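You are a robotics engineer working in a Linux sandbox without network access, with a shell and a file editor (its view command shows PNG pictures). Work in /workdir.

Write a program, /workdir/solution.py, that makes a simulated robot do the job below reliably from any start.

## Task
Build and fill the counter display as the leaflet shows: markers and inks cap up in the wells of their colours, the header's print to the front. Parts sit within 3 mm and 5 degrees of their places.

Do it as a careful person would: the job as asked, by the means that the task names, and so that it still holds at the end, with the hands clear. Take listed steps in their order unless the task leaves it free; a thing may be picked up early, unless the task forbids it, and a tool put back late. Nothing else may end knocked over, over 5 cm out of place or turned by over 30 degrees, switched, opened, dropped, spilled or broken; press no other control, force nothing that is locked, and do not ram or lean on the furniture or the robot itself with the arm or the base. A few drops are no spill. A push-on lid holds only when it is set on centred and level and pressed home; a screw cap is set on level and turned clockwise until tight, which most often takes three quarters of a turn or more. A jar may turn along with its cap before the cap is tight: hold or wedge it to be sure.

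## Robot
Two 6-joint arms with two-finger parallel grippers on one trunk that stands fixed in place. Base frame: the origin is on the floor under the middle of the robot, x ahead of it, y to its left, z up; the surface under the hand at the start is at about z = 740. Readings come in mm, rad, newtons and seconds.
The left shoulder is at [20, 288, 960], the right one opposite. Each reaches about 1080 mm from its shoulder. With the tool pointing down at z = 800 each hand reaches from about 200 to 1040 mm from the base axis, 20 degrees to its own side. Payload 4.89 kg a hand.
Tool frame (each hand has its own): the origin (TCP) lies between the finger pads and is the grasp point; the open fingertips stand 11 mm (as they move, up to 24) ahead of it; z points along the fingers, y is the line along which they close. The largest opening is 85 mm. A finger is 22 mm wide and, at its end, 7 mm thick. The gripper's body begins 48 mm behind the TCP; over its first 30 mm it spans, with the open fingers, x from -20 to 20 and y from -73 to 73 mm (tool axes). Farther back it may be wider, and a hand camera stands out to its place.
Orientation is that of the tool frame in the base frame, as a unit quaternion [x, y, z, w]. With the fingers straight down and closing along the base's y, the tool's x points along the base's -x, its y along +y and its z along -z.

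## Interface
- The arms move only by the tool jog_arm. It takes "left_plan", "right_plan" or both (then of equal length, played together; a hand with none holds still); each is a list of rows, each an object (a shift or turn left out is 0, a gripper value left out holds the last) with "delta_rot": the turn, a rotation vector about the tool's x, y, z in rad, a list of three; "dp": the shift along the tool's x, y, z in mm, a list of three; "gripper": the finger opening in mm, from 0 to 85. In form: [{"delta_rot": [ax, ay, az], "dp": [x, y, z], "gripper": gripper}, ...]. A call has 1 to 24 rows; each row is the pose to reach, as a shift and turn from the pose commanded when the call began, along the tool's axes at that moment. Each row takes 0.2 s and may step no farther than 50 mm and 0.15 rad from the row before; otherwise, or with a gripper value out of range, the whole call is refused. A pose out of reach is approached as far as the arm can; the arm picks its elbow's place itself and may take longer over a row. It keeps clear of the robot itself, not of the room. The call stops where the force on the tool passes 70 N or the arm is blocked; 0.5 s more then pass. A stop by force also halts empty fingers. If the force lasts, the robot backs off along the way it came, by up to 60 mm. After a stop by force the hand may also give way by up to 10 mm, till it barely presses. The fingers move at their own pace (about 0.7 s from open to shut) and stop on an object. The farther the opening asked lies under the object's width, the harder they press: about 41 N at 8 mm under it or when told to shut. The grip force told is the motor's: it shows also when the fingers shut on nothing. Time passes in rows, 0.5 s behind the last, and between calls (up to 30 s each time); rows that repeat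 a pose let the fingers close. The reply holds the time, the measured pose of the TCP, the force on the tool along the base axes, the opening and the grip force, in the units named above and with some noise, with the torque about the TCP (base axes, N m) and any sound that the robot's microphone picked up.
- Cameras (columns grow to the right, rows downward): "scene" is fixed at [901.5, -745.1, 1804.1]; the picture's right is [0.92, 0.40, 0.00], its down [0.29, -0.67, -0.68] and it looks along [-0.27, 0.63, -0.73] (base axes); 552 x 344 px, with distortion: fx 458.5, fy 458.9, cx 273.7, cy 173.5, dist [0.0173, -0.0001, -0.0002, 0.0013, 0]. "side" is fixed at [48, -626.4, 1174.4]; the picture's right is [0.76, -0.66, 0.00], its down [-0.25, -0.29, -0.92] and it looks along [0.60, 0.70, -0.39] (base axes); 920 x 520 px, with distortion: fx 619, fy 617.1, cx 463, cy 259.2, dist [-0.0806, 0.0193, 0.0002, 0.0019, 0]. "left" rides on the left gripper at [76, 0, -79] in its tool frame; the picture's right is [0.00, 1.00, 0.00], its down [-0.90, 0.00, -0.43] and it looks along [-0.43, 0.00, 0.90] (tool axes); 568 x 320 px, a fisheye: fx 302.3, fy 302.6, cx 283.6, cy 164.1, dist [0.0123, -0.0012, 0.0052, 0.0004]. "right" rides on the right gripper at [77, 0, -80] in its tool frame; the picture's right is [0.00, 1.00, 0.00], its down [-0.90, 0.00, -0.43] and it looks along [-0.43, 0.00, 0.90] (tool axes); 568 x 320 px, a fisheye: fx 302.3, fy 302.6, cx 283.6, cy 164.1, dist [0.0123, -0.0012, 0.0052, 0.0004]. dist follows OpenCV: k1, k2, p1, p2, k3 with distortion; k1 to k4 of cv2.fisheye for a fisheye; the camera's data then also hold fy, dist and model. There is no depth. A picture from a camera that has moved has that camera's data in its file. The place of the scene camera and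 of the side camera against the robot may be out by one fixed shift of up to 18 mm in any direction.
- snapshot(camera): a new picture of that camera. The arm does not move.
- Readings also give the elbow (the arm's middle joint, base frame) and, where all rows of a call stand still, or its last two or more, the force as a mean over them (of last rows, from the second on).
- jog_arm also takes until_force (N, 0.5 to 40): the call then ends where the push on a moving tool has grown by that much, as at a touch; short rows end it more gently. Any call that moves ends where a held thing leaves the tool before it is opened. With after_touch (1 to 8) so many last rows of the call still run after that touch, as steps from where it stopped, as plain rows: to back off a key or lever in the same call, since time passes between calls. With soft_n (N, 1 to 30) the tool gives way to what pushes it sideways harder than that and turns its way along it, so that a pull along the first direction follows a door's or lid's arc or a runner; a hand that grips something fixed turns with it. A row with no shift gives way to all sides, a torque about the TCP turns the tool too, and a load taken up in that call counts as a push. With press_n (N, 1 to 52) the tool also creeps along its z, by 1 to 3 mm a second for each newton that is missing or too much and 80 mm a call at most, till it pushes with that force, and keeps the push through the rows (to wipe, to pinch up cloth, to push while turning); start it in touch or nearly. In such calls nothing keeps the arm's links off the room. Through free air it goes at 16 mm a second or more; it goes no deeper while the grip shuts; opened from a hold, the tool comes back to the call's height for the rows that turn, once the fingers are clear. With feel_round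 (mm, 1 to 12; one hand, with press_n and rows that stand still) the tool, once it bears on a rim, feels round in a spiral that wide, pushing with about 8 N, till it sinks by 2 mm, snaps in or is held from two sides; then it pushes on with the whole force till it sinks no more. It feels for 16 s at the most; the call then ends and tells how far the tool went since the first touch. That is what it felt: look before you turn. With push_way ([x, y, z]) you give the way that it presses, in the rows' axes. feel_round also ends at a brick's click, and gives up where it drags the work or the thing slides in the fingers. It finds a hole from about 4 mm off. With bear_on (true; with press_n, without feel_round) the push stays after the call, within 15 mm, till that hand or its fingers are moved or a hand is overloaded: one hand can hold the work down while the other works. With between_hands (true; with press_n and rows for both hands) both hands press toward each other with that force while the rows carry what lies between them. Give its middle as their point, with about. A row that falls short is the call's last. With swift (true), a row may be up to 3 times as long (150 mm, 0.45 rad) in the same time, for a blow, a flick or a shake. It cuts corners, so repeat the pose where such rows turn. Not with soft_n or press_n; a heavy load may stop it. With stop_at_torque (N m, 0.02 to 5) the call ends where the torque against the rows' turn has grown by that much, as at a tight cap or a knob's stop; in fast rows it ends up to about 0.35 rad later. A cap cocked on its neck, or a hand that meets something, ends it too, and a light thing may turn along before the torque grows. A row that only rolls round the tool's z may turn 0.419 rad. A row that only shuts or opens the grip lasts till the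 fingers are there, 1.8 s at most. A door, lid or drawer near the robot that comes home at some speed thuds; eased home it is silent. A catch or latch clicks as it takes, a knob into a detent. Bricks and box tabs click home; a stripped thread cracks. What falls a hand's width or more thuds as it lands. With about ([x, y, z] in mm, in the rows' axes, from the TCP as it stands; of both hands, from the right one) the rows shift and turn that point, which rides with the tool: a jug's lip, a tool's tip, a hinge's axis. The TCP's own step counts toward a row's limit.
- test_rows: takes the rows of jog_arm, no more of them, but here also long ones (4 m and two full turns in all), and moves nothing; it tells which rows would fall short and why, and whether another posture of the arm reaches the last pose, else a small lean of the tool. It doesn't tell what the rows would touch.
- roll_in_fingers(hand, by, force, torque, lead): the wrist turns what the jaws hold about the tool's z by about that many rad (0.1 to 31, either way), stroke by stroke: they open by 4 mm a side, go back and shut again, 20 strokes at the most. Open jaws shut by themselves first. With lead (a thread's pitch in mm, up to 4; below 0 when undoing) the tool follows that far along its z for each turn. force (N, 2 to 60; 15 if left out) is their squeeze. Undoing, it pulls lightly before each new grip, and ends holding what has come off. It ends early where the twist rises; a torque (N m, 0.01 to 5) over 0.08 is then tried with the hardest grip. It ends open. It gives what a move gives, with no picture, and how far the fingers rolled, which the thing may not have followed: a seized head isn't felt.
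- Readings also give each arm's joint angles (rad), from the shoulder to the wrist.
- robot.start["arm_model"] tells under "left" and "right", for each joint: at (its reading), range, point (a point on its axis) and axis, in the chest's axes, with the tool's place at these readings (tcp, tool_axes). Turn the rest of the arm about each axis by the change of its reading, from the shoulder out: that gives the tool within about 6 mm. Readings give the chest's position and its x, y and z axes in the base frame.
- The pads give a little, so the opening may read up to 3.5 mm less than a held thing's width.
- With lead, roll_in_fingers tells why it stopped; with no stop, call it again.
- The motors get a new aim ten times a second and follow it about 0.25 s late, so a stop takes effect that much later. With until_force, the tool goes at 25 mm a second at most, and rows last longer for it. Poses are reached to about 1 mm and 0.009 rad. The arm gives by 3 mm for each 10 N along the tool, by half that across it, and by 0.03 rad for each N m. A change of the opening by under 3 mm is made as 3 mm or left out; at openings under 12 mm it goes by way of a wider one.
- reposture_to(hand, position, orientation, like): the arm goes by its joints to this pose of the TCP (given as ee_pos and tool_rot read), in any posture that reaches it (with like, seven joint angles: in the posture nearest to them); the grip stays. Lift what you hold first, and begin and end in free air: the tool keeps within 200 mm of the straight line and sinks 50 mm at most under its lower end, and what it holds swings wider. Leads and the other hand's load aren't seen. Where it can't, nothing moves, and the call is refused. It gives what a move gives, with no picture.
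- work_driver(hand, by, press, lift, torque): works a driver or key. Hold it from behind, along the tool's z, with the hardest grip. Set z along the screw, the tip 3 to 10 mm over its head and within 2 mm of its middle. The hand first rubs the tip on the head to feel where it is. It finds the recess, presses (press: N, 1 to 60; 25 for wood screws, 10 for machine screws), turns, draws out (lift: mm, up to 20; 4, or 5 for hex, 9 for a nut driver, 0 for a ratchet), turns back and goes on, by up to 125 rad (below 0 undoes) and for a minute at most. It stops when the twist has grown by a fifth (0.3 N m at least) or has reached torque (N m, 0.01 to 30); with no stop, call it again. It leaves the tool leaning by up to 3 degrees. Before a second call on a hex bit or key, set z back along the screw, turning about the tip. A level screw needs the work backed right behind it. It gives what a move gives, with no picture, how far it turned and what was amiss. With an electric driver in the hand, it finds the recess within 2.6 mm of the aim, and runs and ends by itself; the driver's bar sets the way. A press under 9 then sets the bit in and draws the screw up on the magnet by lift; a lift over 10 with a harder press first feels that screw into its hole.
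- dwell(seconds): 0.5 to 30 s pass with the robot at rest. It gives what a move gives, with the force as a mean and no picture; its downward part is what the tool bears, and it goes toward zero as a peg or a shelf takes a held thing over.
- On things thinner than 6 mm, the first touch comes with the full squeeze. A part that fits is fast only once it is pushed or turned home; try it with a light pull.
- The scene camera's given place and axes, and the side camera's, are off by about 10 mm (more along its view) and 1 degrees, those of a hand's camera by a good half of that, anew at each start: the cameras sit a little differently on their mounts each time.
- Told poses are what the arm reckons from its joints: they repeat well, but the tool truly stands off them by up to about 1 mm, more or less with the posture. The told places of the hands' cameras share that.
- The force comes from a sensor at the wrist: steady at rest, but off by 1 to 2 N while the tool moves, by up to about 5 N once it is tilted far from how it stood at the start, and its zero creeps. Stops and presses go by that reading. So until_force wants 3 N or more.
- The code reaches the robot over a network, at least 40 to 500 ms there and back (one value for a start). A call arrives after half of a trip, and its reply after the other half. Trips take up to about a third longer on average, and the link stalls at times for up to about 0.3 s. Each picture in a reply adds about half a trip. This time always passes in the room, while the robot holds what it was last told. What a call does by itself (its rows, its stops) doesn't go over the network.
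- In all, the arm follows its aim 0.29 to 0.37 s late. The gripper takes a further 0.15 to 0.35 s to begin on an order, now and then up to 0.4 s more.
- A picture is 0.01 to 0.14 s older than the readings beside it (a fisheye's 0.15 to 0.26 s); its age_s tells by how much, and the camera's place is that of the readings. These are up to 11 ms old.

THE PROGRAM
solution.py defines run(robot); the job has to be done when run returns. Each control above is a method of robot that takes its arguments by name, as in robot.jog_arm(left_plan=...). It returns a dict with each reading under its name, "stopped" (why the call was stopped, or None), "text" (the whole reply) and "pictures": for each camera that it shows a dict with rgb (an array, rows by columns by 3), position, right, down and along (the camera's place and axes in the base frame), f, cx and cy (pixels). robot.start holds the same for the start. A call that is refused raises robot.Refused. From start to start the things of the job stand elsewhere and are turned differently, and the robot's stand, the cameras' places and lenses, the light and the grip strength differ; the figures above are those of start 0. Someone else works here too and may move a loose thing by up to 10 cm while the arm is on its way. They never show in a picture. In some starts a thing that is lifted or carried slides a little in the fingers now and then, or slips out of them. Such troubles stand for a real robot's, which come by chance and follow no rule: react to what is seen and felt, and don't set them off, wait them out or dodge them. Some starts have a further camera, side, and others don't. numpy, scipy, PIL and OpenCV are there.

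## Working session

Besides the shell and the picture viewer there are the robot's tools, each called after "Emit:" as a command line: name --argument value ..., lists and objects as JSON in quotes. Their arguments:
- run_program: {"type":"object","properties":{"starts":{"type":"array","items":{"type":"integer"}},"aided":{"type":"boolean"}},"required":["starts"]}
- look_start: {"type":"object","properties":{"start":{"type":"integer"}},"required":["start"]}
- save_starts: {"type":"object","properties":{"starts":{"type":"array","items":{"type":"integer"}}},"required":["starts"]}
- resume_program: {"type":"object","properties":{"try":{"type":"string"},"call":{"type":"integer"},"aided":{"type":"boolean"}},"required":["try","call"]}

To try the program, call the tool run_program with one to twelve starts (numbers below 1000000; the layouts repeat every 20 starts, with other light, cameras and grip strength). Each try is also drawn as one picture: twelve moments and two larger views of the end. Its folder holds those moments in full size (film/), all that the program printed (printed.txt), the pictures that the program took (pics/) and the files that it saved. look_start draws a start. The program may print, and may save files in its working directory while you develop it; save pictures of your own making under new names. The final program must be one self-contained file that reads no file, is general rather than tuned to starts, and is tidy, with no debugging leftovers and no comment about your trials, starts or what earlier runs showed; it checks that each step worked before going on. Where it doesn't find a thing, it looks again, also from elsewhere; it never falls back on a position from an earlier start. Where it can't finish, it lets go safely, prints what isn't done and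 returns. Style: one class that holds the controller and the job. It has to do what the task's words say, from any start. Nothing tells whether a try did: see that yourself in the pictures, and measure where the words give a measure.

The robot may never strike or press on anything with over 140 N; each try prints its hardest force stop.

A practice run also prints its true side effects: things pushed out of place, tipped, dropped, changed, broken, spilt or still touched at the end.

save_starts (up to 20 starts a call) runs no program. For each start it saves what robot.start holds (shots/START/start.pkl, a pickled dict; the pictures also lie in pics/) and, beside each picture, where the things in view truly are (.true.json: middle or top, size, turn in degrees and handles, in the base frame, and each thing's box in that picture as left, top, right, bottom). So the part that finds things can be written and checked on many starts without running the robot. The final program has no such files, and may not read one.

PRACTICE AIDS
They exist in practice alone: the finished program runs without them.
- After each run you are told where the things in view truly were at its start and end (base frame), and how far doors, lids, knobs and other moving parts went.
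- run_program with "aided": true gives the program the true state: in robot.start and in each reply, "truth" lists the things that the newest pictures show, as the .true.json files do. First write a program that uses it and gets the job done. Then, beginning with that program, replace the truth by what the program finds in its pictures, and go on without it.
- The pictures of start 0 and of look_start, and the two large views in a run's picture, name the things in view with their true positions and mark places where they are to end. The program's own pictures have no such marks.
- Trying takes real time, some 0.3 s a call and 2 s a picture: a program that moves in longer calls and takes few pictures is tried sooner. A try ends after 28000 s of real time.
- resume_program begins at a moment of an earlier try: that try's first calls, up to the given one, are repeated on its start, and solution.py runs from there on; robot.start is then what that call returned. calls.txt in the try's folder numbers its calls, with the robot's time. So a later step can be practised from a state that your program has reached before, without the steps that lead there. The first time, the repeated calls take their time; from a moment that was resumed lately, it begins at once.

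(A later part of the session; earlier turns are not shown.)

```bash
cd /workdir && wc -l src/*.py && cat mk.sh && cat ed.py && cat src/a_head.py
```

```text
  273 src/a_head.py
  380 src/b_vision.py
  150 src/c_motion.py
  520 src/d_job.py
  108 src/e_debug.py
 1431 total
#!/bin/sh
cd /workdir
cat src/a_head.py src/b_vision.py src/c_motion.py src/d_job.py > final.py
cat final.py src/e_debug.py > dev.py
if [ "$1" = final ]; then cp final.py solution.py; else cp dev.py solution.py; fi
python -m pyflakes final.py 2>/dev/null; python -c "import dev"
def sub(path, old, new, count=1):
    s=open(path).read(); assert s.count(old)>=1,(path,old); open(path,'w').write(s.replace(old,new) if count==0 else s.replace(old,new,count))
def between(path,a,b,new):
    s=open(path).read(); i=s.index(a); j=s.index(b,i); open(path,'w').write(s[:i]+new+s[j:])
A,B,C,D,E='src/a_head.py','src/b_vision.py','src/c_motion.py','src/d_job.py','src/e_debug.py'
"""Builds and fills the marker counter display.

The leaflet's order is: two cheeks, the bridge, six markers, three inks, the header.
Every part has a small solid model. Parts are found by their colours in the hand cameras'
pictures, and their poses are then fitted to the edges seen there. A held part and the base
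are fitted in the same picture before the part is lowered until it touches.
Lengths are in mm and angles in degrees, but for rotation vectors.
"""
from itertools import product
from types import SimpleNamespace as Record

import cv2
import numpy as np
from scipy.optimize import least_squares
from scipy.spatial import ConvexHull
from scipy.spatial.transform import Rotation

SIDE = dict(left=1, right=-1)
OTHER = dict(left="right", right="left")
UP = np.array([0.0, 0.0, 1.0])
DOWN = np.diag([-1.0, 1.0, -1.0, 1.0])
TABLE_Z = 740.0
SAFE_Z = TABLE_Z + 300

# The display, in the frame of its base; its front is toward -y.
BASE_TOP = 24.0
WELL_FLOOR = 6.0
BRIDGE_SEAT = 72.0
MARKER_WELLS = dict(black=-85, blue=-51, green=-17, orange=17, red=51, purple=85)
INK_WELLS = dict(black=-60, blue=0, red=60)

# Sideways shifts with which a part is tried in an opening.
OFFSETS = ((0, 0, 0), (1.7, 0, 0), (-1.7, 0, 0), (0, 1.7, 0), (0, -1.7, 0), (3.2, 0, 0), (-3.2, 0, 0))

# Weights of red, green, blue and of the least of them, whose sum is higher inside a thing of that colour.
CONTRAST = dict(
    white=(0, 0, 0, 1), black=(-0.34, -0.33, -0.33, 0), teal=(-1, 0.5, 0.5, 0),
    red=(1, -0.5, -0.5, 0), green=(-0.5, 1, -0.5, 0), blue=(-0.8, -0.2, 1, 0),
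    orange=(0.8, 0.2, -1, 0), purple=(0.4, -1, 0.6, 0))
# Middle and half width of each colour's hue.
HUES = dict(teal=(187, 13), red=(1, 12), green=(138, 16), blue=(214, 14),
            orange=(27, 10), purple=(279, 24))


# ---------------------------------------------------------------- poses

def frame(position=(0, 0, 0), yaw=0.0, pitch=0.0, roll=0.0):
    """The 4 x 4 pose at a position, turned about z, then x (roll), then y (pitch)."""
    pose = np.eye(4)
    pose[:3, :3] = Rotation.from_euler("ZXY", [yaw, roll, pitch], degrees=True).as_matrix()
    pose[:3, 3] = position
    return pose


def twist(step):
    """The pose given by a shift and a rotation vector (rad)."""
    pose = np.eye(4)
    pose[:3, :3] = Rotation.from_rotvec(step[3:]).as_matrix()
    pose[:3, 3] = step[:3]
    return pose


def untwist(pose):
    return np.r_[pose[:3, 3], Rotation.from_matrix(pose[:3, :3]).as_rotvec()]


def inverse(pose):
    back = np.eye(4)
    back[:3, :3] = pose[:3, :3].T
    back[:3, 3] = -pose[:3, :3].T @ pose[:3, 3]
    return back


def apply(pose, points):
    return np.asarray(points, float) @ pose[:3, :3].T + pose[:3, 3]


def raised(pose, rise):
    pose = pose.copy()
    pose[2, 3] += rise
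    return pose


def at_height(pose, height):
    return raised(pose, height - pose[2, 3])


def unit(vectors):
    return vectors / (np.linalg.norm(vectors, axis=-1, keepdims=True) + 1e-12)


def angle(a, b):
    return np.degrees(np.arccos(np.clip(unit(a) @ unit(b), -1, 1)))


def wrap(degrees):
    return (degrees + 180) % 360 - 180


def yaw_of(pose):
    return np.degrees(np.arctan2(pose[1, 0], pose[0, 0]))


def spun(part, pose, direction):
    """A round part's pose, turned about its axis until its y lies along a direction."""
    x, y = direction @ pose[:3, :2]
    return pose @ frame(yaw=np.degrees(np.arctan2(-x, y))) if part.round else pose


def spread(shift, turn):
    """Standard deviations of a pose: three shifts and three turns."""
    return np.r_[shift, np.radians(turn)]


# ---------------------------------------------------------------- models

def outline(half_x, half_y=None):
    """Corners of a rectangle, or of a circle if only a radius is given."""
    if half_y is None:
        turns = np.linspace(0, 2 * np.pi, 24, endpoint=False)
        return 1.006 * half_x * np.c_[np.cos(turns), np.sin(turns)]
    return np.array([(1, 1), (-1, 1), (-1, -1), (1, -1)]) * [half_x, half_y]


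def solid(colour, *sections, at=(0, 0)):
    """A convex solid through level sections (z, radius) or (z, half x, half y)."""
    return hull_of(colour, np.vstack([np.c_[outline(*size) + at, np.full(len(outline(*size)), z)]
                                      for z, *size in sections]))


def hull_of(colour, corners):
    hull = ConvexHull(corners)
    middle = (corners.min(0) + corners.max(0)) / 2
    return Record(colour=colour, corners=corners, facets=corners[hull.simplices], middle=middle,
                  planes=np.unique(hull.equations.round(5), axis=0),
                  radius=np.linalg.norm(corners - middle, axis=1).max())


def mark(colour, place, *size, hole=False):
    """A printed patch of a colour, or a hole in that colour, on the face z = 0 of place."""
    flat = outline(*size)
    return Record(colour=colour, hole=hole, facing=place[:3, 2],
                  corners=apply(place, np.c_[flat, np.zeros(len(flat))]))


def distance(piece, points):
    """How far points lie outside a solid (a lower bound); below zero inside it."""
    return (points @ piece.planes[:, :3].T + piece.planes[:, 3]).max(-1)


def skin(solids):
    """The corners of solids, and points some 8 mm apart along their edges."""
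    facets = np.vstack([piece.facets for piece in solids])
    points = np.linspace(facets, np.roll(facets, 1, axis=1), 24).reshape(-1, 3)
    sparse = points[np.unique(points // 8, axis=0, return_index=True)[1]]
    return np.vstack([sparse] + [piece.corners for piece in solids])


def probes(solids, colour):
    """Points inside the solids of a colour, and points in a shell around all solids."""
    corners = np.vstack([piece.corners for piece in solids])
    cloud = np.random.default_rng(0).uniform(corners.min(0) - 9, corners.max(0) + 9, (4000, 3))
    gaps = np.array([distance(piece, cloud) for piece in solids])
    inside = gaps[[piece.colour == colour for piece in solids]].min(0) < -1
    return cloud[inside][:64], cloud[abs(gaps.min(0) - 7) < 2][:64]


def hand_model(opening):
    """The gripper's body, the wrist, the camera and then the fingers, in the tool frame."""
    tip = 24 - 13 * (opening / 85) ** 2.5
    solids = [solid(None, (-78, 20, 48), (-48, 20, 48)),
              solid(None, (-142, 44), (-78, 44)),
              solid(None, (-290, 60), (-142, 52)),
              solid(None, (-115, 28, 24), (-70, 28, 24), at=(70, 0))]
    pad = [(11.5, y, tip + z) for y, z in ((0, 0), (7.5, 0), (0, -38), (11, -38))]
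    link = [(12, 0, tip - 36), (12, 13, tip - 36), (20, 31, tip - 47), (20, 31, -66), (20, 0, -66)]
    for side, profile in product((-1, 1), (pad, link)):
        solids.append(hull_of(None, np.array([(x * k, side * (opening / 2 + y), z)
                                              for (x, y, z), k in product(profile, (-1, 1))])))
    return solids


def base_model():
    marks = [mark("white", frame((0, 0, BASE_TOP)), 130, 70)]
    marks += [mark(c, frame((x, 10, BASE_TOP)), 14.4) for c, x in MARKER_WELLS.items()]
    marks += [mark(c, frame((x, -40, BASE_TOP)), 20.4) for c, x in INK_WELLS.items()]
    marks += [mark("white", frame((x, 10, BASE_TOP)), 3.25, 25.3, hole=True) for x in (-114, 114)]
    marks += [mark("white", frame((0, 56, BASE_TOP)), 80.4, 2.3, hole=True)]
    return Record(solids=[solid("white", (0, 130, 70), (BASE_TOP, 130, 70))], marks=marks,
                  pose=None, hidden=0)


def part_model(name, colour, solids, goal, marks=(), coloured=None, **facts):
    """A part, with its origin in the middle of its foot and its goal in the base's frame.

    hand: the hand on whose side it is laid out; rest: its foot's height over the table there;
    holder: half sizes and height of what it stands in; lying: its pose when it has fallen over;
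    spins: the turns about its z that leave it the same; rims: its heights over its seat where it
    enters an opening; grip: height, yaws and favoured pitch of the tool on it; width, opening: of
    that grip.
    """
    return Record(name=name, colour=colour, solids=solids, marks=marks, goal=goal, skin=skin(solids),
                  coloured=coloured or solids, probes=probes(coloured or solids, colour), pose=None,
                  seen=None, home=None, hidden=0, placed=False, round=len(facts["spins"]) > 2, **facts)


def cheek_model(name, x):
    solids = [solid("teal", (0, 23.8, 1.8), (3, 25, 3), (66, 25, 3)),
              solid("teal", (66, 14, 3), (73.6, 14, 3), (78, 12, 1.5))]
    return part_model(name, "teal", solids, frame((x, 10, WELL_FLOOR), 90), kind="cheek",
                      hand="left", rest=4, holder=(45, 25, 22), lying=frame((0, 0, 3), roll=90),
                      spins=(0, 180), rims=(18,), grip=(56, (90,), -10), width=50, opening=64)


def bridge_model():
    marks = [mark("teal", frame((x, 0, 6)), 10, hole=True) for x in MARKER_WELLS.values()]
    marks += [mark("teal", frame((x, 0, 6)), 3.7, 14.7, hole=True) for x in (-114, 114)]
    solids = [solid("teal", (0, 128, 24), (6, 128, 24))]
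    return part_model("bridge", "teal", solids, frame((0, 10, BRIDGE_SEAT)), marks, kind="bridge",
                      hand="left", rest=16, holder=(90, 20, 5), lying=None,
                      spins=(0, 180), rims=(12,), grip=(12, (0,), 0), width=48, opening=64)


def marker_model(colour, x):
    solids = [solid(colour, (0, 8.1), (3, 9.1), (91.3, 9.1)),
              solid("white", (91.3, 9.1), (97.3, 9.1)),
              solid(colour, (97.3, 9.3), (130, 8.7), (134.7, 7.4))]
    return part_model(f"{colour} marker", colour, solids, frame((x, 10, WELL_FLOOR)), kind="marker",
                      hand="right", rest=4, holder=(35, 35, 36), lying=frame((0, 0, 9.2), pitch=90),
                      spins=range(0, 360, 15), rims=(18, 72), grip=(116, (0,), 0), width=18.6, opening=34)


def ink_model(colour, x):
    solids = [solid(colour, (0, 14.2), (3, 15), (20.4, 15)),
              solid("white", (20.4, 15.2), (42.3, 15.2)),
              solid(colour, (42.3, 15), (45.4, 15), (52.4, 8.9)),
              solid(colour, (52.4, 8.9), (66, 8.9))]
    return part_model(f"{colour} ink", colour, solids, frame((x, -40, WELL_FLOOR)), kind="ink",
                      hand="right", rest=4, holder=(40, 40, 12), lying=frame((0, 0, 15), pitch=90),
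                      spins=range(0, 360, 5), rims=(18,), grip=(52, (0,), -15), width=30, opening=46)


def header_model():
    marks = [mark("teal", frame((0, -2, 174.5), roll=90), 85.2, 19.9)]
    marks += [mark(colour, frame(((i - 2.5) * 31.5, -2, 144.6), roll=90), 15.75, 6.6)
              for i, colour in enumerate(MARKER_WELLS)]
    solids = [solid("white", (0, 78, 1), (3, 80, 2), (18, 80, 2)),
              solid("white", (18, 100, 2), (167.5, 100, 2), (194.5, 91.6, 2), (200, 84.4, 2))]
    banner = [solid("teal", (154.6, 85, 2), (194.4, 85, 2))]
    return part_model("header", "teal", solids, frame((0, 56, WELL_FLOOR)), marks, banner, kind="header",
                      hand="left", rest=4, holder=(85, 25, 22), lying=None,
                      spins=(0,), rims=(18,), grip=(182, (0, 180), 0), width=4, opening=25)


class DisplayBuilder:
    """Sees, plans and moves. A step that goes wrong raises RuntimeError and is tried again."""

    def __init__(self, robot):
        self.robot = robot
        self.state = robot.start
        self.base = base_model()
        self.parts = [cheek_model("first cheek", -114), cheek_model("second cheek", 114), bridge_model(),
                      *(marker_model(*well) for well in MARKER_WELLS.items()),
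                      *(ink_model(*well) for well in INK_WELLS.items()), header_model()]
        self.camera = {hand: inverse(self.tool(hand)) @ self.told_pose(robot.start["pictures"][hand])
                       for hand in SIDE}
        self.mount = {hand: np.eye(4) for hand in SIDE}
        self.tint = {}
        self.wide_views = []
        self.picks = []
        self.leaflet = None
        self.load = None
```

```bash
cd /workdir && cat src/b_vision.py
```

```text
    # ------------------------------------------------------------ pictures

    @staticmethod
    def told_pose(picture):
        axes = Rotation.from_matrix(np.array([picture[k] for k in ("right", "down", "along")]).T)
        return twist(np.r_[picture["position"], axes.as_rotvec()])

    def snapshot(self, hand):
        """A hand camera's picture with its corrected pose and what hides parts of it."""
        picture = self.robot.snapshot(camera=hand)["pictures"][hand]
        told, rgb = self.told_pose(picture), picture["rgb"].astype(np.float32) / 255
        fingers = [(piece, self.tool(hand)) for piece in hand_model(self.opening(hand))[4:]]
        return Record(hand=hand, told=told, pose=told @ self.mount[hand], rgb=rgb, masks={},
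                      light=cv2.GaussianBlur(rgb ** 2.2, (0, 0), 0.6), lens=np.array(picture["dist"]),
                      focal=np.array([picture["f"], picture["fy"]]),
                      centre=np.array([picture["cx"], picture["cy"]]),
                      fingers=fingers, other_hand=self.hand_solids(OTHER[hand]))

    @staticmethod
    def project(view, points, pose=None):
        seen = apply(inverse(view.pose if pose is None else pose), points)
        radius = np.hypot(seen[..., 0], seen[..., 1]) + 1e-9
        theta = np.minimum(np.arctan2(radius, seen[..., 2]), 1.4)
        bent = theta * np.polyval(np.r_[view.lens[::-1], 1], theta ** 2)
        return seen[..., :2] * (bent / radius)[..., None] * view.focal + view.centre

    @staticmethod
    def in_picture(view, pixels, border=0):
        height, width = view.rgb.shape[:2]
        return ((pixels >= border) & (pixels <= np.array([width, height]) - 1 - border)).all(-1)

    @staticmethod
    def sample(image, pixels):
        pixels = pixels.astype(np.float32)
        return cv2.remap(image, pixels[..., 0], pixels[..., 1], cv2.INTER_LINEAR,
                         borderMode=cv2.BORDER_REPLICATE)

    @staticmethod
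    def entry(piece, pose, eye, points, grown=0.0):
        """Where the rays from eye enter a solid: 1 is at their points, inf a miss."""
        back = inverse(pose)
        start = apply(back, eye)
        rays = apply(back, points) - start
        hit = np.full(len(points), np.inf)
        middle = piece.middle - start
        near = middle @ middle - (unit(rays) @ middle) ** 2 < (piece.radius + grown) ** 2
        if near.any():
            outside = piece.planes[:, :3] @ start + piece.planes[:, 3] - grown
            rate = rays[near] @ piece.planes[:, :3].T + 1e-12
            reach = -outside / rate
            first = np.where(rate < 0, reach, 0).max(1)
            last = np.where(rate > 0, reach, np.inf).min(1)
            hit[near] = np.where((first < last) & (last > 0), first, np.inf)
        return hit

    def scenery(self, but):
        """The solids, with their poses, of all known things but one."""
        return [(piece, body.pose) for body in [self.base] + self.parts
                if body is not but and body.pose is not None for piece in body.solids]

    # ------------------------------------------------------------ fitting to edges

    @staticmethod
    def loops(body, eye):
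        """The silhouettes of a body's solids and the outlines of the marks that face the eye."""
        for index, piece in enumerate(body.solids):
            rays = piece.corners - eye
            ahead = unit(unit(rays).mean(0))
            across = unit(np.cross(ahead, np.eye(3)[np.argmin(abs(ahead))]))
            flat = np.c_[rays @ across, rays @ np.cross(ahead, across)] / np.maximum(rays @ ahead, 1.0)[:, None]
            order = cv2.convexHull(flat.astype(np.float32), returnPoints=False)[:, 0]
            yield piece.corners[order], piece.colour, 1, index
        for patch in body.marks:
            if patch.facing @ unit(eye - patch.corners.mean(0)) > 0.25:
                yield patch.corners, patch.colour, -1 if patch.hole else 1, -1

    def contour(self, body, pose, view):
        """Points on a body's edges that a view can show, in the body's frame.

        Each has a tangent, a direction out of its colour and that colour's name.
        """
        eye = apply(inverse(pose), view.pose[:3, 3])
        found = []
        for corners, colour, sign, owner in self.loops(body, eye):
            closed = np.vstack([corners, corners[:1]])
            sides = np.diff(closed, axis=0)
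            seen = np.linalg.norm(np.diff(unit(closed - eye), axis=0), axis=1) * view.focal[0]
            ends = np.r_[0, np.cumsum(seen)]
            steps = np.arange(1.2, ends[-1], 2.5)
            side = np.searchsorted(ends, steps) - 1
            spots = closed[side] + sides[side] * ((steps - ends[side]) / seen[side])[:, None]
            normal = unit(np.cross(sides[side], spots - eye))
            normal *= sign * np.sign(((spots - corners.mean(0)) * normal).sum(1))[:, None]
            found.append((spots, unit(sides[side]), normal, np.full(len(spots), colour), np.full(len(spots), owner)))
        points, tangents, outward, colours, owners = map(np.concatenate, zip(*found))

        world, eye = apply(pose, points), view.pose[:3, 3]
        keep = self.in_picture(view, self.project(view, world), 4) & (world[:, 2] > body.hidden)
        depth = np.linalg.norm(world - eye, axis=1)
        pixel_out = outward * (depth / view.focal[0])[:, None]
        beside, within = apply(pose, points + 2 * pixel_out), apply(pose, points - 0.7 * pixel_out)
        for piece, place in view.fingers + view.other_hand:
            keep &= self.entry(piece, place, eye, world, 1.5) > 1 - 1.5 / depth
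        behind, backdrop = np.full(len(points), np.inf), np.full(len(points), "", object)
        for index, (piece, place) in enumerate([(s, pose) for s in body.solids] + self.scenery(body)):
            if index < len(body.solids):
                keep &= np.isin(owners, (-1, index)) | (self.entry(piece, place, eye, within) > 1 - 7.5 / depth)
            else:
                keep &= self.entry(piece, place, eye, world, 1.0) > 1 - 5 / depth
            hit = np.where(owners != index, self.entry(piece, place, eye, beside), np.inf)
            backdrop[hit < behind] = piece.colour
            behind = np.minimum(behind, hit)
        keep &= (owners < 0) | (backdrop != colours)
        if body is self.base:
            # A side face is as white as the top, so only its lower edge counts, and only if it shows wide.
            face = -outward[:, 2] * BASE_TOP * view.focal[0] / depth
            inner = (abs(points[:, :2]) < (129, 69)).all(1)
            keep &= inner | (owners < 0) & (face < 0.3) | (points[:, 2] < 1) & (face > 9)
            for piece, place in self.scenery(body):
                if piece.colour == "white":
                    keep &= distance(piece, apply(inverse(place), world)) > 3
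        return points[keep], tangents[keep], outward[keep], colours[keep]

    def match_edges(self, view, points, tangents, outward, colours, reach):
        """For each contour point: the image's normal, the edge found along it, and whether one was."""
        pixels = self.project(view, points)
        along = unit(self.project(view, points + 0.2 * tangents) - pixels)
        normals = np.c_[along[:, 1], -along[:, 0]]
        normals *= np.sign(((self.project(view, points + outward) - pixels) * normals).sum(1))[:, None]
        steps = np.arange(-reach - 2, reach + 2.1, 0.5)
        line = pixels[:, None] + steps[None, :, None] * normals[:, None]
        light = sum(self.sample(view.light, line + k * along[:, None]) for k in (-1, 0, 1)) / 3
        seen = (light + 1e-4) ** (1 / 2.2)
        weights = np.array([CONTRAST[colour] for colour in colours])[:, None]
        level = (np.dstack([seen, seen.min(-1)]) * weights).sum(-1) / (seen.mean(-1) + 0.3)
        fall = np.maximum(level[:, 3:-5] - level[:, 5:-3], 0.5 * (level[:, :-8] - level[:, 8:]))
        steep = np.linalg.norm(light[:, 2:-4] - light[:, 4:-2], axis=-1)
        change = np.linalg.norm(seen[:, 3:-5] - seen[:, 5:-3], axis=-1)
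        peak = (steep[:, 1:-1] >= steep[:, :-2]) & (steep[:, 1:-1] > steep[:, 2:])
        merit = np.where(peak & (fall > 0.015) & (change > 0.025), (abs(fall) * change) ** 0.3, 0)
        merit *= np.exp(-0.5 * (steps[4:-4] / reach) ** 2)
        best, rows = merit.argmax(1) + 1, np.arange(len(points))
        before, top, after = (steep[rows, best + k] for k in (-1, 0, 1))
        offset = steps[best + 3] + 0.25 * (before - after) / np.minimum(before - 2 * top + after, -1e-9)
        return normals, pixels + normals * offset[:, None], merit.max(1) > 0

    def fit(self, body, views, start, sigma, axes=None, reaches=(7, 4, 2.5, 2)):
        """Fits a body's pose to the edges in the views.

        sigma says how far it may stray from start, in the frame axes (its own if None).
        The result tells the share of the contour that lies on edges, and their count.
        """
        axes = start if axes is None else axes
        local, step = inverse(axes) @ start, np.zeros(6)
        result = failure = Record(pose=start, share=0.0, count=0, merit=0.0)
        for reach in reaches:
            matches, total = [], 0
            for view in views:
                points, tangents, outward, colours = self.contour(body, result.pose, view)
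                total += len(points)
                if len(points):
                    turn = result.pose[:3, :3].T
                    normals, edges, found = self.match_edges(
                        view, apply(result.pose, points), tangents @ turn, outward @ turn, colours, reach)
                    matches.append((view, points[found], normals[found], edges[found]))
            if sum(len(match[1]) for match in matches) < max(12, total / 4):
                return failure

            def misses(trial):
                pose = axes @ twist(trial) @ local
                return np.concatenate([((self.project(v, apply(pose, p)) - e) * n).sum(1)
                                       for v, p, n, e in matches])

            miss = misses(step)
            slope = np.array([(misses(step + n) - miss) / n.sum() for n in np.diag([0.1] * 3 + [0.001] * 3)]).T
            change = np.zeros(6)
            for scale in np.geomspace(reach / 2, max(0.4, reach / 6), 6):
                weight = min(1, 70 / len(miss)) / (1 + ((miss + slope @ change) / scale) ** 2) / (2.5 * scale) ** 2
                system = slope.T @ (slope * weight[:, None]) + np.diag(sigma ** -2.0)
                change = -np.linalg.solve(system, slope.T @ (weight * miss) + step / sigma ** 2)
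            step = step + change
            count = int((abs(misses(step)) < 0.9).sum())
            result = Record(pose=axes @ twist(step) @ local, share=count / total, count=count,
                            merit=count / total * np.sqrt(count))
        return result

    def best_fit(self, body, views, starts, sigma, axes=None):
        """The best of the fits from several starts; None unless the edges and the colour bear it out."""
        fits = [self.fit(body, views, start, sigma, axes if axes is not None else frame(start[:3, 3]))
                for start in starts]
        fits = [fit for fit in fits if fit.share > 0.42 and fit.count > 18 and self.has_colour(body, views, fit.pose)]
        return max(fits, key=lambda fit: fit.merit, default=None)

    # ------------------------------------------------------------ finding parts by colour

    def mask(self, view, colour):
        """How much each pixel is of a colour; -1 where the fingers hide it."""
        if colour not in view.masks:
            hue, saturation, value = cv2.split(cv2.cvtColor(view.rgb / self.tint[view.hand], cv2.COLOR_RGB2HSV))
            if colour == "black":
                mask = (value < 0.66 * np.percentile(value, 60)) & (saturation * value < 0.07)
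            elif colour == "white":
                mask = cv2.morphologyEx(value * (1 - saturation), cv2.MORPH_CLOSE, np.ones((5, 5)))
            else:
                middle, width = HUES[colour]
                mask = (abs(wrap(hue - middle)) < width) & (saturation > 0.25)
            mask = cv2.GaussianBlur(mask.astype(np.float32), (0, 0), 0.8)
            self.cover(mask, view, view.fingers, -1)
            mask[[0, -1]] = mask[:, [0, -1]] = -1
            view.masks[colour] = mask
        return view.masks[colour]

    def cover(self, mask, view, solids, value):
        """Sets a mask to a value where solids, given with their poses, show in a view."""
        for piece, place in solids:
            points = np.linspace(piece.facets, np.roll(piece.facets, 1, axis=1), 5).reshape(-1, 3)
            pixels = self.project(view, apply(place, points + 1.5 * np.sign(points - piece.middle)))
            if self.in_picture(view, pixels).any():
                cv2.fillConvexPoly(mask, cv2.convexHull(pixels.round().astype(np.int32)), value)

    def unexplained(self, view, part):
        """A copy of a view in which other known parts of a part's colour don't count as that colour."""
        mask = self.mask(view, part.colour).copy()
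        self.cover(mask, view, [(piece, other.pose) for other in self.parts for piece in other.coloured
                                if other is not part and other.pose is not None and piece.colour == part.colour], 0)
        return Record(**{**vars(view), "masks": {part.colour: mask}})

    def shown(self, view, colour, points):
        mask = self.mask(view, colour)
        pixels = np.clip(self.project(view, points) + 0.5, 0, np.array(mask.shape[::-1]) - 1).astype(int)
        return mask[pixels[..., 1], pixels[..., 0]]

    def has_colour(self, body, views, pose):
        """Whether a part's colour shows where a pose puts it. A white thing passes."""
        if body.solids[0].colour == "white":
            return True
        points = apply(pose, body.probes[0])
        values = np.concatenate([self.shown(view, body.colour, points[points[:, 2] > body.hidden]) for view in views])
        return values[values >= 0].sum() > 0.15 * (values >= 0).sum()

    def filled(self, views, colour, points):
        """How well the views agree that a colour is at these points, from 0 to 1."""
        values = np.array([self.shown(view, colour, points) for view in views])
        return (np.maximum(values, 0).sum(0) / np.maximum((values >= 0).sum(0), min(2, len(views)))) ** 2

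    def guesses(self, part, views, stance):
        """The poses in a stance (a pose over the origin) that best explain the part's colour."""
        core, shell = (apply(stance, points) for points in part.probes)
        middle = core.mean(0) * [1, 1, 0]
        core, shell = (points[points[:, 2] > part.hidden] - middle for points in (core, shell))
        yaws = np.arange(0, 360, 360 if part.round and stance[2, 2] > 0.9 else 6)
        spots = np.stack(np.meshgrid(np.arange(130, 900, 4.0), np.arange(-680, 680, 4.0), 0), -1).reshape(-1, 3)
        nearest = core[np.argsort(np.linalg.norm(core[:, :2], axis=1))[:3]]
        rough = self.filled(views, part.colour, spots[:, None] + nearest).mean(1)
        spots = spots[np.argsort(-rough)[:min(150000 // len(yaws), (rough > 0.1).sum())]]
        scores = np.zeros((len(spots), len(yaws)))
        for k, yaw in enumerate(yaws):
            inside, around = (self.filled(views, part.colour, spots[:, None] + apply(frame(yaw=yaw), points))
                              for points in (core[:32], shell[:32]))
            scores[:, k] = inside.mean(1) - around.mean(1)
        found = []
        while len(found) < 20 and scores.size and scores.max() > 0.08:
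            spot, k = np.unravel_index(scores.argmax(), scores.shape)
            found.append(frame(spots[spot], yaws[k]) @ frame(-middle) @ stance)
            scores[np.ix_(np.linalg.norm(spots - spots[spot], axis=1) < 14, abs(wrap(yaws - yaws[k])) < 40)] = 0
        if part.kind == "header":
            found += [pose @ frame(yaw=180) for pose in found]
        return [pose for pose in found
                if self.clearance(apply(pose, part.probes[0]), self.scenery(part), 0) > -3]

    def search(self, part, views, anywhere):
        """Looks for a part in its holder and, with anywhere, also standing or lying elsewhere."""
        views = [self.unexplained(view, part) for view in views]
        sunk = part.hidden = TABLE_Z + part.holder[2]
        starts = self.guesses(part, views, frame((0, 0, TABLE_Z + part.rest)))
        lean = 1 if part.kind == "header" else 0.15
        found = held = self.best_fit(part, views, starts, spread((4, 4, 0.6), (lean, lean, 5)))
        if anywhere and not (held and held.share > 0.72):
            part.hidden, sigma = 0, spread((4, 4, 4), (6, 6, 6))
            stances = [np.eye(4)] + ([] if part.lying is None else [part.lying])
            for stance, lift in product(stances, (2, 13, 24, 35, 78)):
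                loose = self.best_fit(part, views, self.guesses(part, views, raised(stance, TABLE_Z + lift)), sigma)
                for _ in range(2):
                    loose = loose and self.best_fit(part, views, [loose.pose], sigma)
                if loose and (not found or loose.merit > found.merit * (1.15 if found is held else 1)):
                    found = loose
        if found is None or found.merit < 4.2:
            return False
        part.pose, part.seen = found.pose, found.pose[:3, 3]
        if found is held:
            part.hidden, part.home = sunk, found.pose
        return True

    def leaflet_block(self, views):
        """The wedge that the leaflet's stand takes up, and its pose; None if no such white face shows."""
        def on_face(across, heights):
            return [(x, 0.53 * z, z) for x, z in product(across, heights)]

        across, heights = np.linspace(-195, 195, 12), (20, 60, 100, 140)
        within = on_face(across, (7,)) + on_face((-202, 202), heights)
        without = on_face(across, (-7,)) + on_face((-218, 218), heights)
        xs = np.arange(self.base.pose[0, 3] + 60, 1000, 6)
        spots = np.stack(np.meshgrid(xs, np.arange(-450, 450, 8), TABLE_Z), -1).reshape(-1, 1, 3)
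        best, pose = 0.04, None
        for yaw in range(-126, -53, 3):
            inside, outside = (np.array([self.shown(view, "white", spots + apply(frame(yaw=yaw), points))
                                         for view in views]) for points in (within, without))
            score = np.where((inside >= 0) & (outside >= 0), np.clip(inside - outside, -0.15, 0.15), 0).mean((0, 2))
            if score.max() > best:
                best, pose = score.max(), frame(spots[score.argmax(), 0], yaw)
        corners = on_face((-215, 215), (0, 265)) + list(product((-215, 215), (195,), (0, 265)))
        return None if pose is None else (hull_of(None, np.array(corners)), pose)

    # ------------------------------------------------------------ finding the base

    def table_plan(self, view, xs, ys):
        """A view as seen from straight above, at the height of the base's top, and its median colour."""
        grid = np.stack([*np.meshgrid(xs, ys), np.full((len(ys), len(xs)), TABLE_Z + BASE_TOP)], -1)
        pixels = self.project(view, grid)
        plan, shown = self.sample(cv2.GaussianBlur(view.rgb, (0, 0), 1), pixels), self.in_picture(view, pixels)
        grey = np.median(plan[shown], axis=0)
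        return np.where(shown[..., None], plan / grey, 1), grey

    def base_guesses(self, view):
        """Poses at which the base's top correlates best with a view."""
        cell, half = 2.5, 64
        xs, ys = np.arange(100, 900, cell), np.arange(-560, 560, cell)
        plan, grey = self.table_plan(view, xs, ys)
        self.tint.setdefault(view.hand, grey / grey.mean())
        paints = dict(white=(0.6, 0.6, 0.6), black=(0.35, 0.35, 0.35), blue=(0.4, 0.9, 1.5),
                      green=(0.5, 1.25, 0.7), orange=(1.6, 1.1, 0.5), red=(1.5, 0.5, 0.5),
                      purple=(0.85, 0.5, 1.1))
        fine = np.ones((8 * half, 8 * half, 3), np.float32)

        def paint(corners, colour):
            spots = np.round(corners[:, :2] * 4 / cell + 4 * half - 0.5).astype(np.int32)
            cv2.fillConvexPoly(fine, spots, colour)

        paint(outline(130, 70), (1.6, 1.6, 1.6))
        for patch in self.base.marks[1:]:
            paint(patch.corners, paints[patch.colour])
            if not patch.hole:
                paint(0.72 * patch.corners + 0.28 * patch.corners.mean(0), (0.7, 0.7, 0.7))

        def features(image):
            image = cv2.GaussianBlur(image.astype(np.float32), (0, 0), 1)
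            level = image.mean(-1, keepdims=True)
            image = level + 2.5 * (image - level)
            return image - cv2.GaussianBlur(image, (0, 0), 8)

        pattern = features(cv2.resize(fine, (2 * half, 2 * half), interpolation=cv2.INTER_AREA))
        plan = features(plan)
        guesses = []
        for yaw in range(0, 360, 5):
            turn = cv2.getRotationMatrix2D((half - 0.5, half - 0.5), -yaw, 1)
            score = cv2.matchTemplate(plan, cv2.warpAffine(pattern, turn, pattern.shape[:2]), cv2.TM_CCORR)
            _, best, _, (col, row) = cv2.minMaxLoc(score)
            guesses.append((best, xs[col] + (half - 0.5) * cell, ys[row] + (half - 0.5) * cell, yaw))
        return [frame((x, y, TABLE_Z), yaw) for _, x, y, yaw in sorted(guesses, reverse=True)[:4]]

    def solve_mount(self, sightings):
        """A camera's true place on its hand, from the base's poses fitted in several views.

        Returns the correction, the base's pose and the worst view's miss in pixels.
        """
        spots = np.array(list(product((-110, 0, 110), (-50, 50), (BASE_TOP,))))
        seen = [self.project(view, apply(pose, spots)) for view, pose in sightings]
        first = sightings[0][1]
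        flat = frame((*first[:2, 3], TABLE_Z), yaw_of(first))

        def misses(x):
            points = apply(flat @ twist(x[6:]), spots)
            return np.array([self.project(view, points, view.told @ twist(x[:6])) - pixels
                             for (view, _), pixels in zip(sightings, seen)])

        sigma = np.r_[spread((10, 10, 15), (1, 1, 1)), spread((99, 99, 1), (0.05, 0.05, 99))]
        x = least_squares(lambda x: np.r_[misses(x).ravel() / 0.7, x / sigma], np.zeros(12), x_scale=sigma).x
        worst = np.sqrt((misses(x) ** 2).sum(-1).mean(-1)).max()
        return twist(x[:6]), flat @ twist(x[6:]), worst
```

```bash
cd /workdir && cat src/c_motion.py; cat src/e_debug.py
```

```text
    # ------------------------------------------------------------ moving

    def tool(self, hand):
        turn = Rotation.from_quat(self.state[f"{hand}_tool_rot"]).as_rotvec()
        return twist(np.r_[self.state[f"{hand}_ee_pos"], turn])

    def opening(self, hand):
        return self.state[f"{hand}_opening"]

    def force(self, hand):
        return np.array(self.state[f"{hand}_contact_force"])

    def hand_solids(self, hand):
        return [(piece, self.tool(hand)) for piece in hand_model(self.opening(hand))]

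    @staticmethod
    def middle_yaw(hand, pose):
        """The tool's yaw at which the last joint is in the middle of its range."""
        arm = apply(pose, (0, 0, -240))[:2] - (60, 420 * SIDE[hand])
        return np.degrees(np.arctan2(arm[1], arm[0]) + SIDE[hand] * np.arcsin(min(1, 134 / np.linalg.norm(arm))))

    def coordinates(self, hand, pose):
        """Position, yaw, pitch and roll of a tool pose, with the yaw that the wrist can reach."""
        yaw, roll, pitch = Rotation.from_matrix((pose @ DOWN)[:3, :3]).as_euler("ZXY", degrees=True)
        middle = self.middle_yaw(hand, pose)
        return np.r_[pose[:3, 3], middle + wrap(yaw - middle), pitch, roll]

    def path(self, hand, start, end, step, turn):
        """Tool poses on the straight way from start to end, at most a step and a turn apart."""
        first, last = self.coordinates(hand, start), self.coordinates(hand, end)
        count = int(max(np.linalg.norm((last - first)[:3]) / step, abs(last - first)[3:].sum() / turn)) + 1
        return [frame(x[:3], *x[3:]) @ DOWN for x in np.linspace(first, last, count + 1)[1:]]

    def rows(self, hand, poses):
        """Poses as rows, with rotation vectors that run on past half a turn."""
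        rows, turn = [], np.zeros(3)
        for pose in poses:
            step = untwist(inverse(self.tool(hand)) @ pose)
            turn = min((step[3:], step[3:] - 2 * np.pi * unit(step[3:])), key=lambda v: np.linalg.norm(v - turn))
            rows.append(dict(dp=step[:3].tolist(), delta_rot=turn.tolist()))
        return rows

    def reachable(self, hand, pose):
        """Whether the arm can come over a pose from where it is, and down to it."""
        start, height = self.tool(hand), max(SAFE_Z, pose[2, 3])
        over = at_height(start, max(height, start[2, 3]))
        poses = [over, *self.path(hand, over, at_height(pose, height), 300, 60), pose]
        return "every row is in reach" in self.robot.test_rows(**{f"{hand}_plan": self.rows(hand, poses)})["text"]

    def jog(self, hand, rows, **options):
        """Runs rows, and notices if a held part has gone."""
        self.state = self.robot.jog_arm(**{f"{hand}_plan": rows}, **options)
        load = self.load
        if load:
            load.part.pose = self.tool(load.hand) @ load.in_hand
            if self.opening(load.hand) < load.opening - 2.5:
                load.part.seen, self.load = load.part.pose[:3, 3], None
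                raise RuntimeError("it slipped out of the fingers")

    def set_fingers(self, hand, opening):
        if abs(self.opening(hand) - opening) > 2:
            self.jog(hand, [dict(gripper=opening)])
            self.jog(hand, [dict(gripper=opening)])

    def move(self, hand, target, step=45, touch=None):
        """Moves straight to a pose. With touch (N) it stops at a contact and tells if there was one."""
        poses = self.path(hand, self.tool(hand), target, step, 8)
        while poses:
            now, poses = poses[:20], poses[20:]
            self.jog(hand, self.rows(hand, now + now[-1:]), **(dict(until_force=touch) if touch else {}))
            if self.state["stopped"] and touch:
                return True
            if self.state["stopped"] or np.linalg.norm((self.tool(hand) - now[-1])[:3, 3]) > 8:
                raise RuntimeError(f"the {hand} arm fell short ({self.state['stopped'] or 'out of reach'})")
        return False

    def line_up(self, hand, target, point=(0, 0, 0)):
        """Moves sideways until a point of the tool frame is over where the target pose has it."""
        for _ in range(4):
            now = self.tool(hand)
            miss = np.linalg.norm((apply(now, point) - apply(target, point))[:2])
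            if miss < 0.5 and np.linalg.norm(untwist(inverse(now) @ target)[3:]) < 0.012:
                break
            self.move(hand, at_height(target, now[2, 3]), step=15)

    def feel_for_opening(self, hand):
        """Presses a held part down and moves it round in a small spiral until it sinks in."""
        down = self.tool(hand)[:3, :3].T @ -UP
        self.jog(hand, [dict(dp=[0, 0, 0])] * 2, press_n=15, feel_round=4, push_way=down.tolist())

    def obstacles(self, hand, part):
        """The solids that a hand which handles a part has to keep off."""
        return self.scenery(part) + ([self.leaflet] if self.leaflet else []) + self.hand_solids(OTHER[hand])

    def holders(self):
        """Rough blocks for the racks and the tray in which the parts were found."""
        return [(solid(None, (0, *part.holder[:2]), (part.holder[2], *part.holder[:2])), at_height(part.home, TABLE_Z))
                for part in self.parts if part.home is not None]

    @staticmethod
    def clearance(points, obstacles, enough):
        """The least gap between points and the table or the obstacles, but at most enough."""
        least = min(enough, points[:, 2].min() - TABLE_Z)
        for piece, pose in obstacles:
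            near = np.linalg.norm(points - apply(pose, piece.middle), axis=1) < piece.radius + enough
            if near.any():
                least = min(least, distance(piece, apply(inverse(pose), points[near])).min())
        return least

    def travel(self, hand, target):
        """Goes up and across to above a pose, just high enough to clear everything known."""
        start, body = self.tool(hand), skin(hand_model(self.opening(hand)))[::3]
        part = self.load.part if self.load and self.load.hand == hand else None
        if part:
            body = np.vstack([body, apply(self.load.in_hand, part.skin)])
        lowest = max(start[2, 3], target[2, 3])
        start, end = at_height(start, lowest), at_height(target, lowest)
        swept = np.vstack([apply(pose, body) for pose in [start] + self.path(hand, start, end, 20, 8)])
        obstacles = self.obstacles(hand, part) + self.holders()
        for rise in range(0, 330, 15):
            if self.clearance(swept + rise * UP, obstacles, 30) >= 30:
                break
        else:
            raise RuntimeError(f"the {hand} hand has no free way")
        if lowest + rise > self.tool(hand)[2, 3] + 2:
            self.move(hand, raised(start, rise), step=30)
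        self.move(hand, raised(end, rise))

    def park(self, hand):
        """Takes a hand out of the way, high on its own side."""
        target = frame((380, 430 * SIDE[hand], SAFE_Z + 40)) @ DOWN
        if np.linalg.norm((self.tool(hand) - target)[:2, 3]) > 10:
            self.travel(hand, target)

    def look(self, hand, spot, yaw, pitch, away):
        """A view of a spot from a safe height, or None if the hand can't get there."""
        pose = frame(spot, yaw, pitch) @ DOWN
        eye, along = self.camera[hand][:3, 3], self.camera[hand][:3, 2]
        pose[:3, 3] -= pose[:3, :3] @ (eye + away * along)
        along = pose[:3, :3] @ along
        pose[:3, 3] += along * max(0, SAFE_Z - pose[2, 3]) / along[2]
        body = apply(pose, skin(hand_model(85)))
        if self.clearance(body, self.hand_solids(OTHER[hand]), 70) < 70 or not self.reachable(hand, pose):
            return None
        self.travel(hand, pose)
        if self.tool(hand)[2, 3] > pose[2, 3] + 3:
            self.move(hand, pose)
        self.set_fingers(hand, 85)
        return self.snapshot(hand)



# ================================================================ development only
import pickle, time, traceback
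BIAS = 0
DROPS = 4


class Recorder:
    def __init__(s, robot):
        s.r = robot; s.Refused = robot.Refused; s.start = robot.start; s.log = [('start', {}, s.pack(robot.start))]; s.truth = []
    def pack(s, r):
        r = {k: v for k, v in r.items() if k != 'text' or 'time_s' not in r}
        r['pictures'] = {k: dict(p, rgb=cv2.imencode('.png', p['rgb'])[1]) for k, p in r.get('pictures', {}).items() if k in SIDE}
        return r
    def __getattr__(s, name):
        def call(**kw):
            r = getattr(s.r, name)(**kw)
            if 'truth' in r: s.truth = r['truth']
            s.log.append((name, kw, s.pack(r))); return r
        return call


class Debug(DisplayBuilder):
    lines = []; biased = None; drops = {}
    def __init__(s, robot):
        super().__init__(robot); g = np.random.default_rng(int(robot.start['pictures']['left']['rgb'].sum()))
        s.drops = {s.parts[i].name: ('mid', g.uniform()) for i in ([g.choice(3), *g.choice(range(3, 9), 2, replace=False), g.choice(range(9, 12))] if DROPS else [])}
    def say(s, *a):
        s.lines.append(f"[{len(s.robot.log)} {s.state['time_s']:.0f}s] " + ' '.join(str(x) for x in a))
    def truth_of(s, part, pose):
        key = dict(cheek='cheek', bridge='bridge', header='header', marker=part.colour + ' refill marker', ink=part.colour + ' ink refill')[part.kind]
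        c = apply(pose, (part.skin.min(0) + part.skin.max(0)) / 2)
        return min([t for t in s.robot.truth if key in t['name']], key=lambda t: np.linalg.norm(c - t['centre']), default=None)
    def true_of(s, part, pose):
        t = s.truth_of(part, pose); c = apply(pose, (part.skin.min(0) + part.skin.max(0)) / 2)
        return f"err {(c - t['centre']).round(1)} tilt {angle(pose[:3, 2], UP):.1f}/{t['tilt']}" if t else ''
    def best_fit(s, body, views, starts, sigma, axes=None):
        r = super().best_fit(body, views, starts, sigma, axes)
        import sys
        who = sys._getframe(1).f_code.co_name
        if r is None and who != 'search':
            q = s.fit(body, views, starts[0], sigma, axes); s.say('  ', who, body.name, 'NONE', round(q.share, 2), q.count, s.has_colour(body, views, q.pose), s.true_of(body, starts[0]))
        elif r is not None: s.say('  ', who, body.name, len(starts), round(r.share, 2), r.count, s.true_of(body, r.pose))
        return r
    def fit_base(s, view, start, sigma):
        r = super().fit_base(view, start, sigma)
        s.say('   base', view.hand, round(r.share, 2), r.count, r.pose[:3, 3].round(1), round(yaw_of(r.pose), 1)); return r
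    def move(s, hand, target, step=45, touch=None):
        if s.load and s.load.hand == hand and s.load.part.name in s.drops:
            stage, k = s.drops[s.load.part.name]; now = s.tool(hand); way = (target - now)[:3, 3]
            up = target[2, 3] - (s.load.origin @ inverse(s.load.in_hand))[2, 3]; want = 15 + 70 * k
            if stage == 'lift' and up > want and way[2] > 2 or stage == 'mid' and np.linalg.norm(way[:2]) > 100:
                P = s.path(hand, now, target, 2, 8)
                super().move(hand, raised(target, want - up) if stage == 'lift' else P[int(len(P) * (0.15 + 0.6 * k))], step)
                part = s.load.part; del s.drops[part.name]; s.say('DROP', stage, s.tool(hand)[:3, 3].round())
                s.jog(hand, [dict(gripper=part.width + 8)] * 4); s.jog(hand, [dict(dp=[0, 0, 0])] * 8)
                t = s.truth_of(part, part.pose); print('DROP', part.name, stage, t and (t['centre'], t['tilt']))
                s.jog(hand, [dict(gripper=max(0, part.width - 9))] * 5)
        if BIAS and (step, touch) in ((1.5, 6), (2.5, 13)) and s.tries == 0 and s.biased is not None: target = at_height(s.biased, target[2, 3]); s.biased = None
        r = super().move(hand, target, step, touch)
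        if touch and (r or step < 3): s.say('  touch' if r else '  notouch', (s.tool(hand) - target)[:3, 3].round(1), s.state[hand + '_contact_force'], s.state['stopped'] if r and 'as was asked' not in s.state['stopped'] else '')
        if (step, touch) in ((1.5, 6), (2.5, 13)): s.tries += 1
        return r
    def measure_grip(s, views):
        r = super().measure_grip(views); x = s.load.slid
        s.say('   slide', round(x, 1), untwist(s.load.in_hand)[:3].round(1), 'y', round(apply(s.load.in_hand, (0, 0, s.load.part.grip[0]))[1], 2))
        if abs(x) > 3 and f'slid{x:.0f}' not in s.notes: s.notes.append(f'slid{x:.0f}')
        return r
    def lift(s):
        p = (s.force(s.load.hand) - s.load.free_force).round(1); s.say('  push', p)
        if np.linalg.norm(p[:2]) > 1.5: s.notes.append(f'push{np.linalg.norm(p[:2]):.0f}')
        super().lift()
    def grip(s, part, hand, grasp):
        s.say('  grasp', hand, s.coordinates(hand, grasp).round()); super().grip(part, hand, grasp)
    def stand_up(s, part):
        s.notes.append('standup'); super().stand_up(part)
    def install(s, part):
        s.say('INSTALL', part.name); s.tries = 0; s.notes = []
        try: super().install(part)
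        except RuntimeError as e:
            if not (DROPS and part.round): raise
            print('GAVE UP', part.name); s.clear_hands(); return
        off = inverse(s.base.pose @ part.goal) @ part.pose
        s.say('DONE', part.name, s.tries, off[:3, 3].round(1), off[:2, 2].round(3) * 57)
        if s.tries > 1 or s.notes: print(part.name, 'tries', s.tries, *s.notes)
    def let_go(s, side):
        part = s.load.part
        super().let_go(side)
        if part.kind == 'header': s.notes.append(f'lean{(inverse(s.base.pose) @ part.pose)[1, 2] * 57.3:.1f}')
    def feel_for_opening(s, hand):
        a = s.tool(hand); t = s.state['time_s']; super().feel_for_opening(hand); m = (s.tool(hand) - a)[:3, 3].round(1)
        s.say('  feel', m, round(s.state['time_s'] - t), s.state[hand + '_contact_force'], (s.state['stopped'] or '')[28:90]); s.notes.append(f'feel{m[2]:.0f}')
    def line_up(s, hand, target, point=(0, 0, 0)):
        if BIAS and np.any(point) and s.tries == 0:
            t = np.random.default_rng(len(s.robot.log)).uniform(0, 6.3); target = frame((BIAS * np.cos(t), BIAS * np.sin(t), 0)) @ target; s.biased = target
        super().line_up(hand, target, point)
    def clear_hands(s):
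        import sys
        s.say('CLEAR'); super().clear_hands()


def run(robot):
    np.set_printoptions(suppress=True)
    r = Recorder(robot); d = Debug(r)
    try: d.build()
    finally:
        pickle.dump(r.log, open('log.pkl', 'wb')); open('trace.txt', 'w').write('\n'.join(d.lines) + '\n')
```

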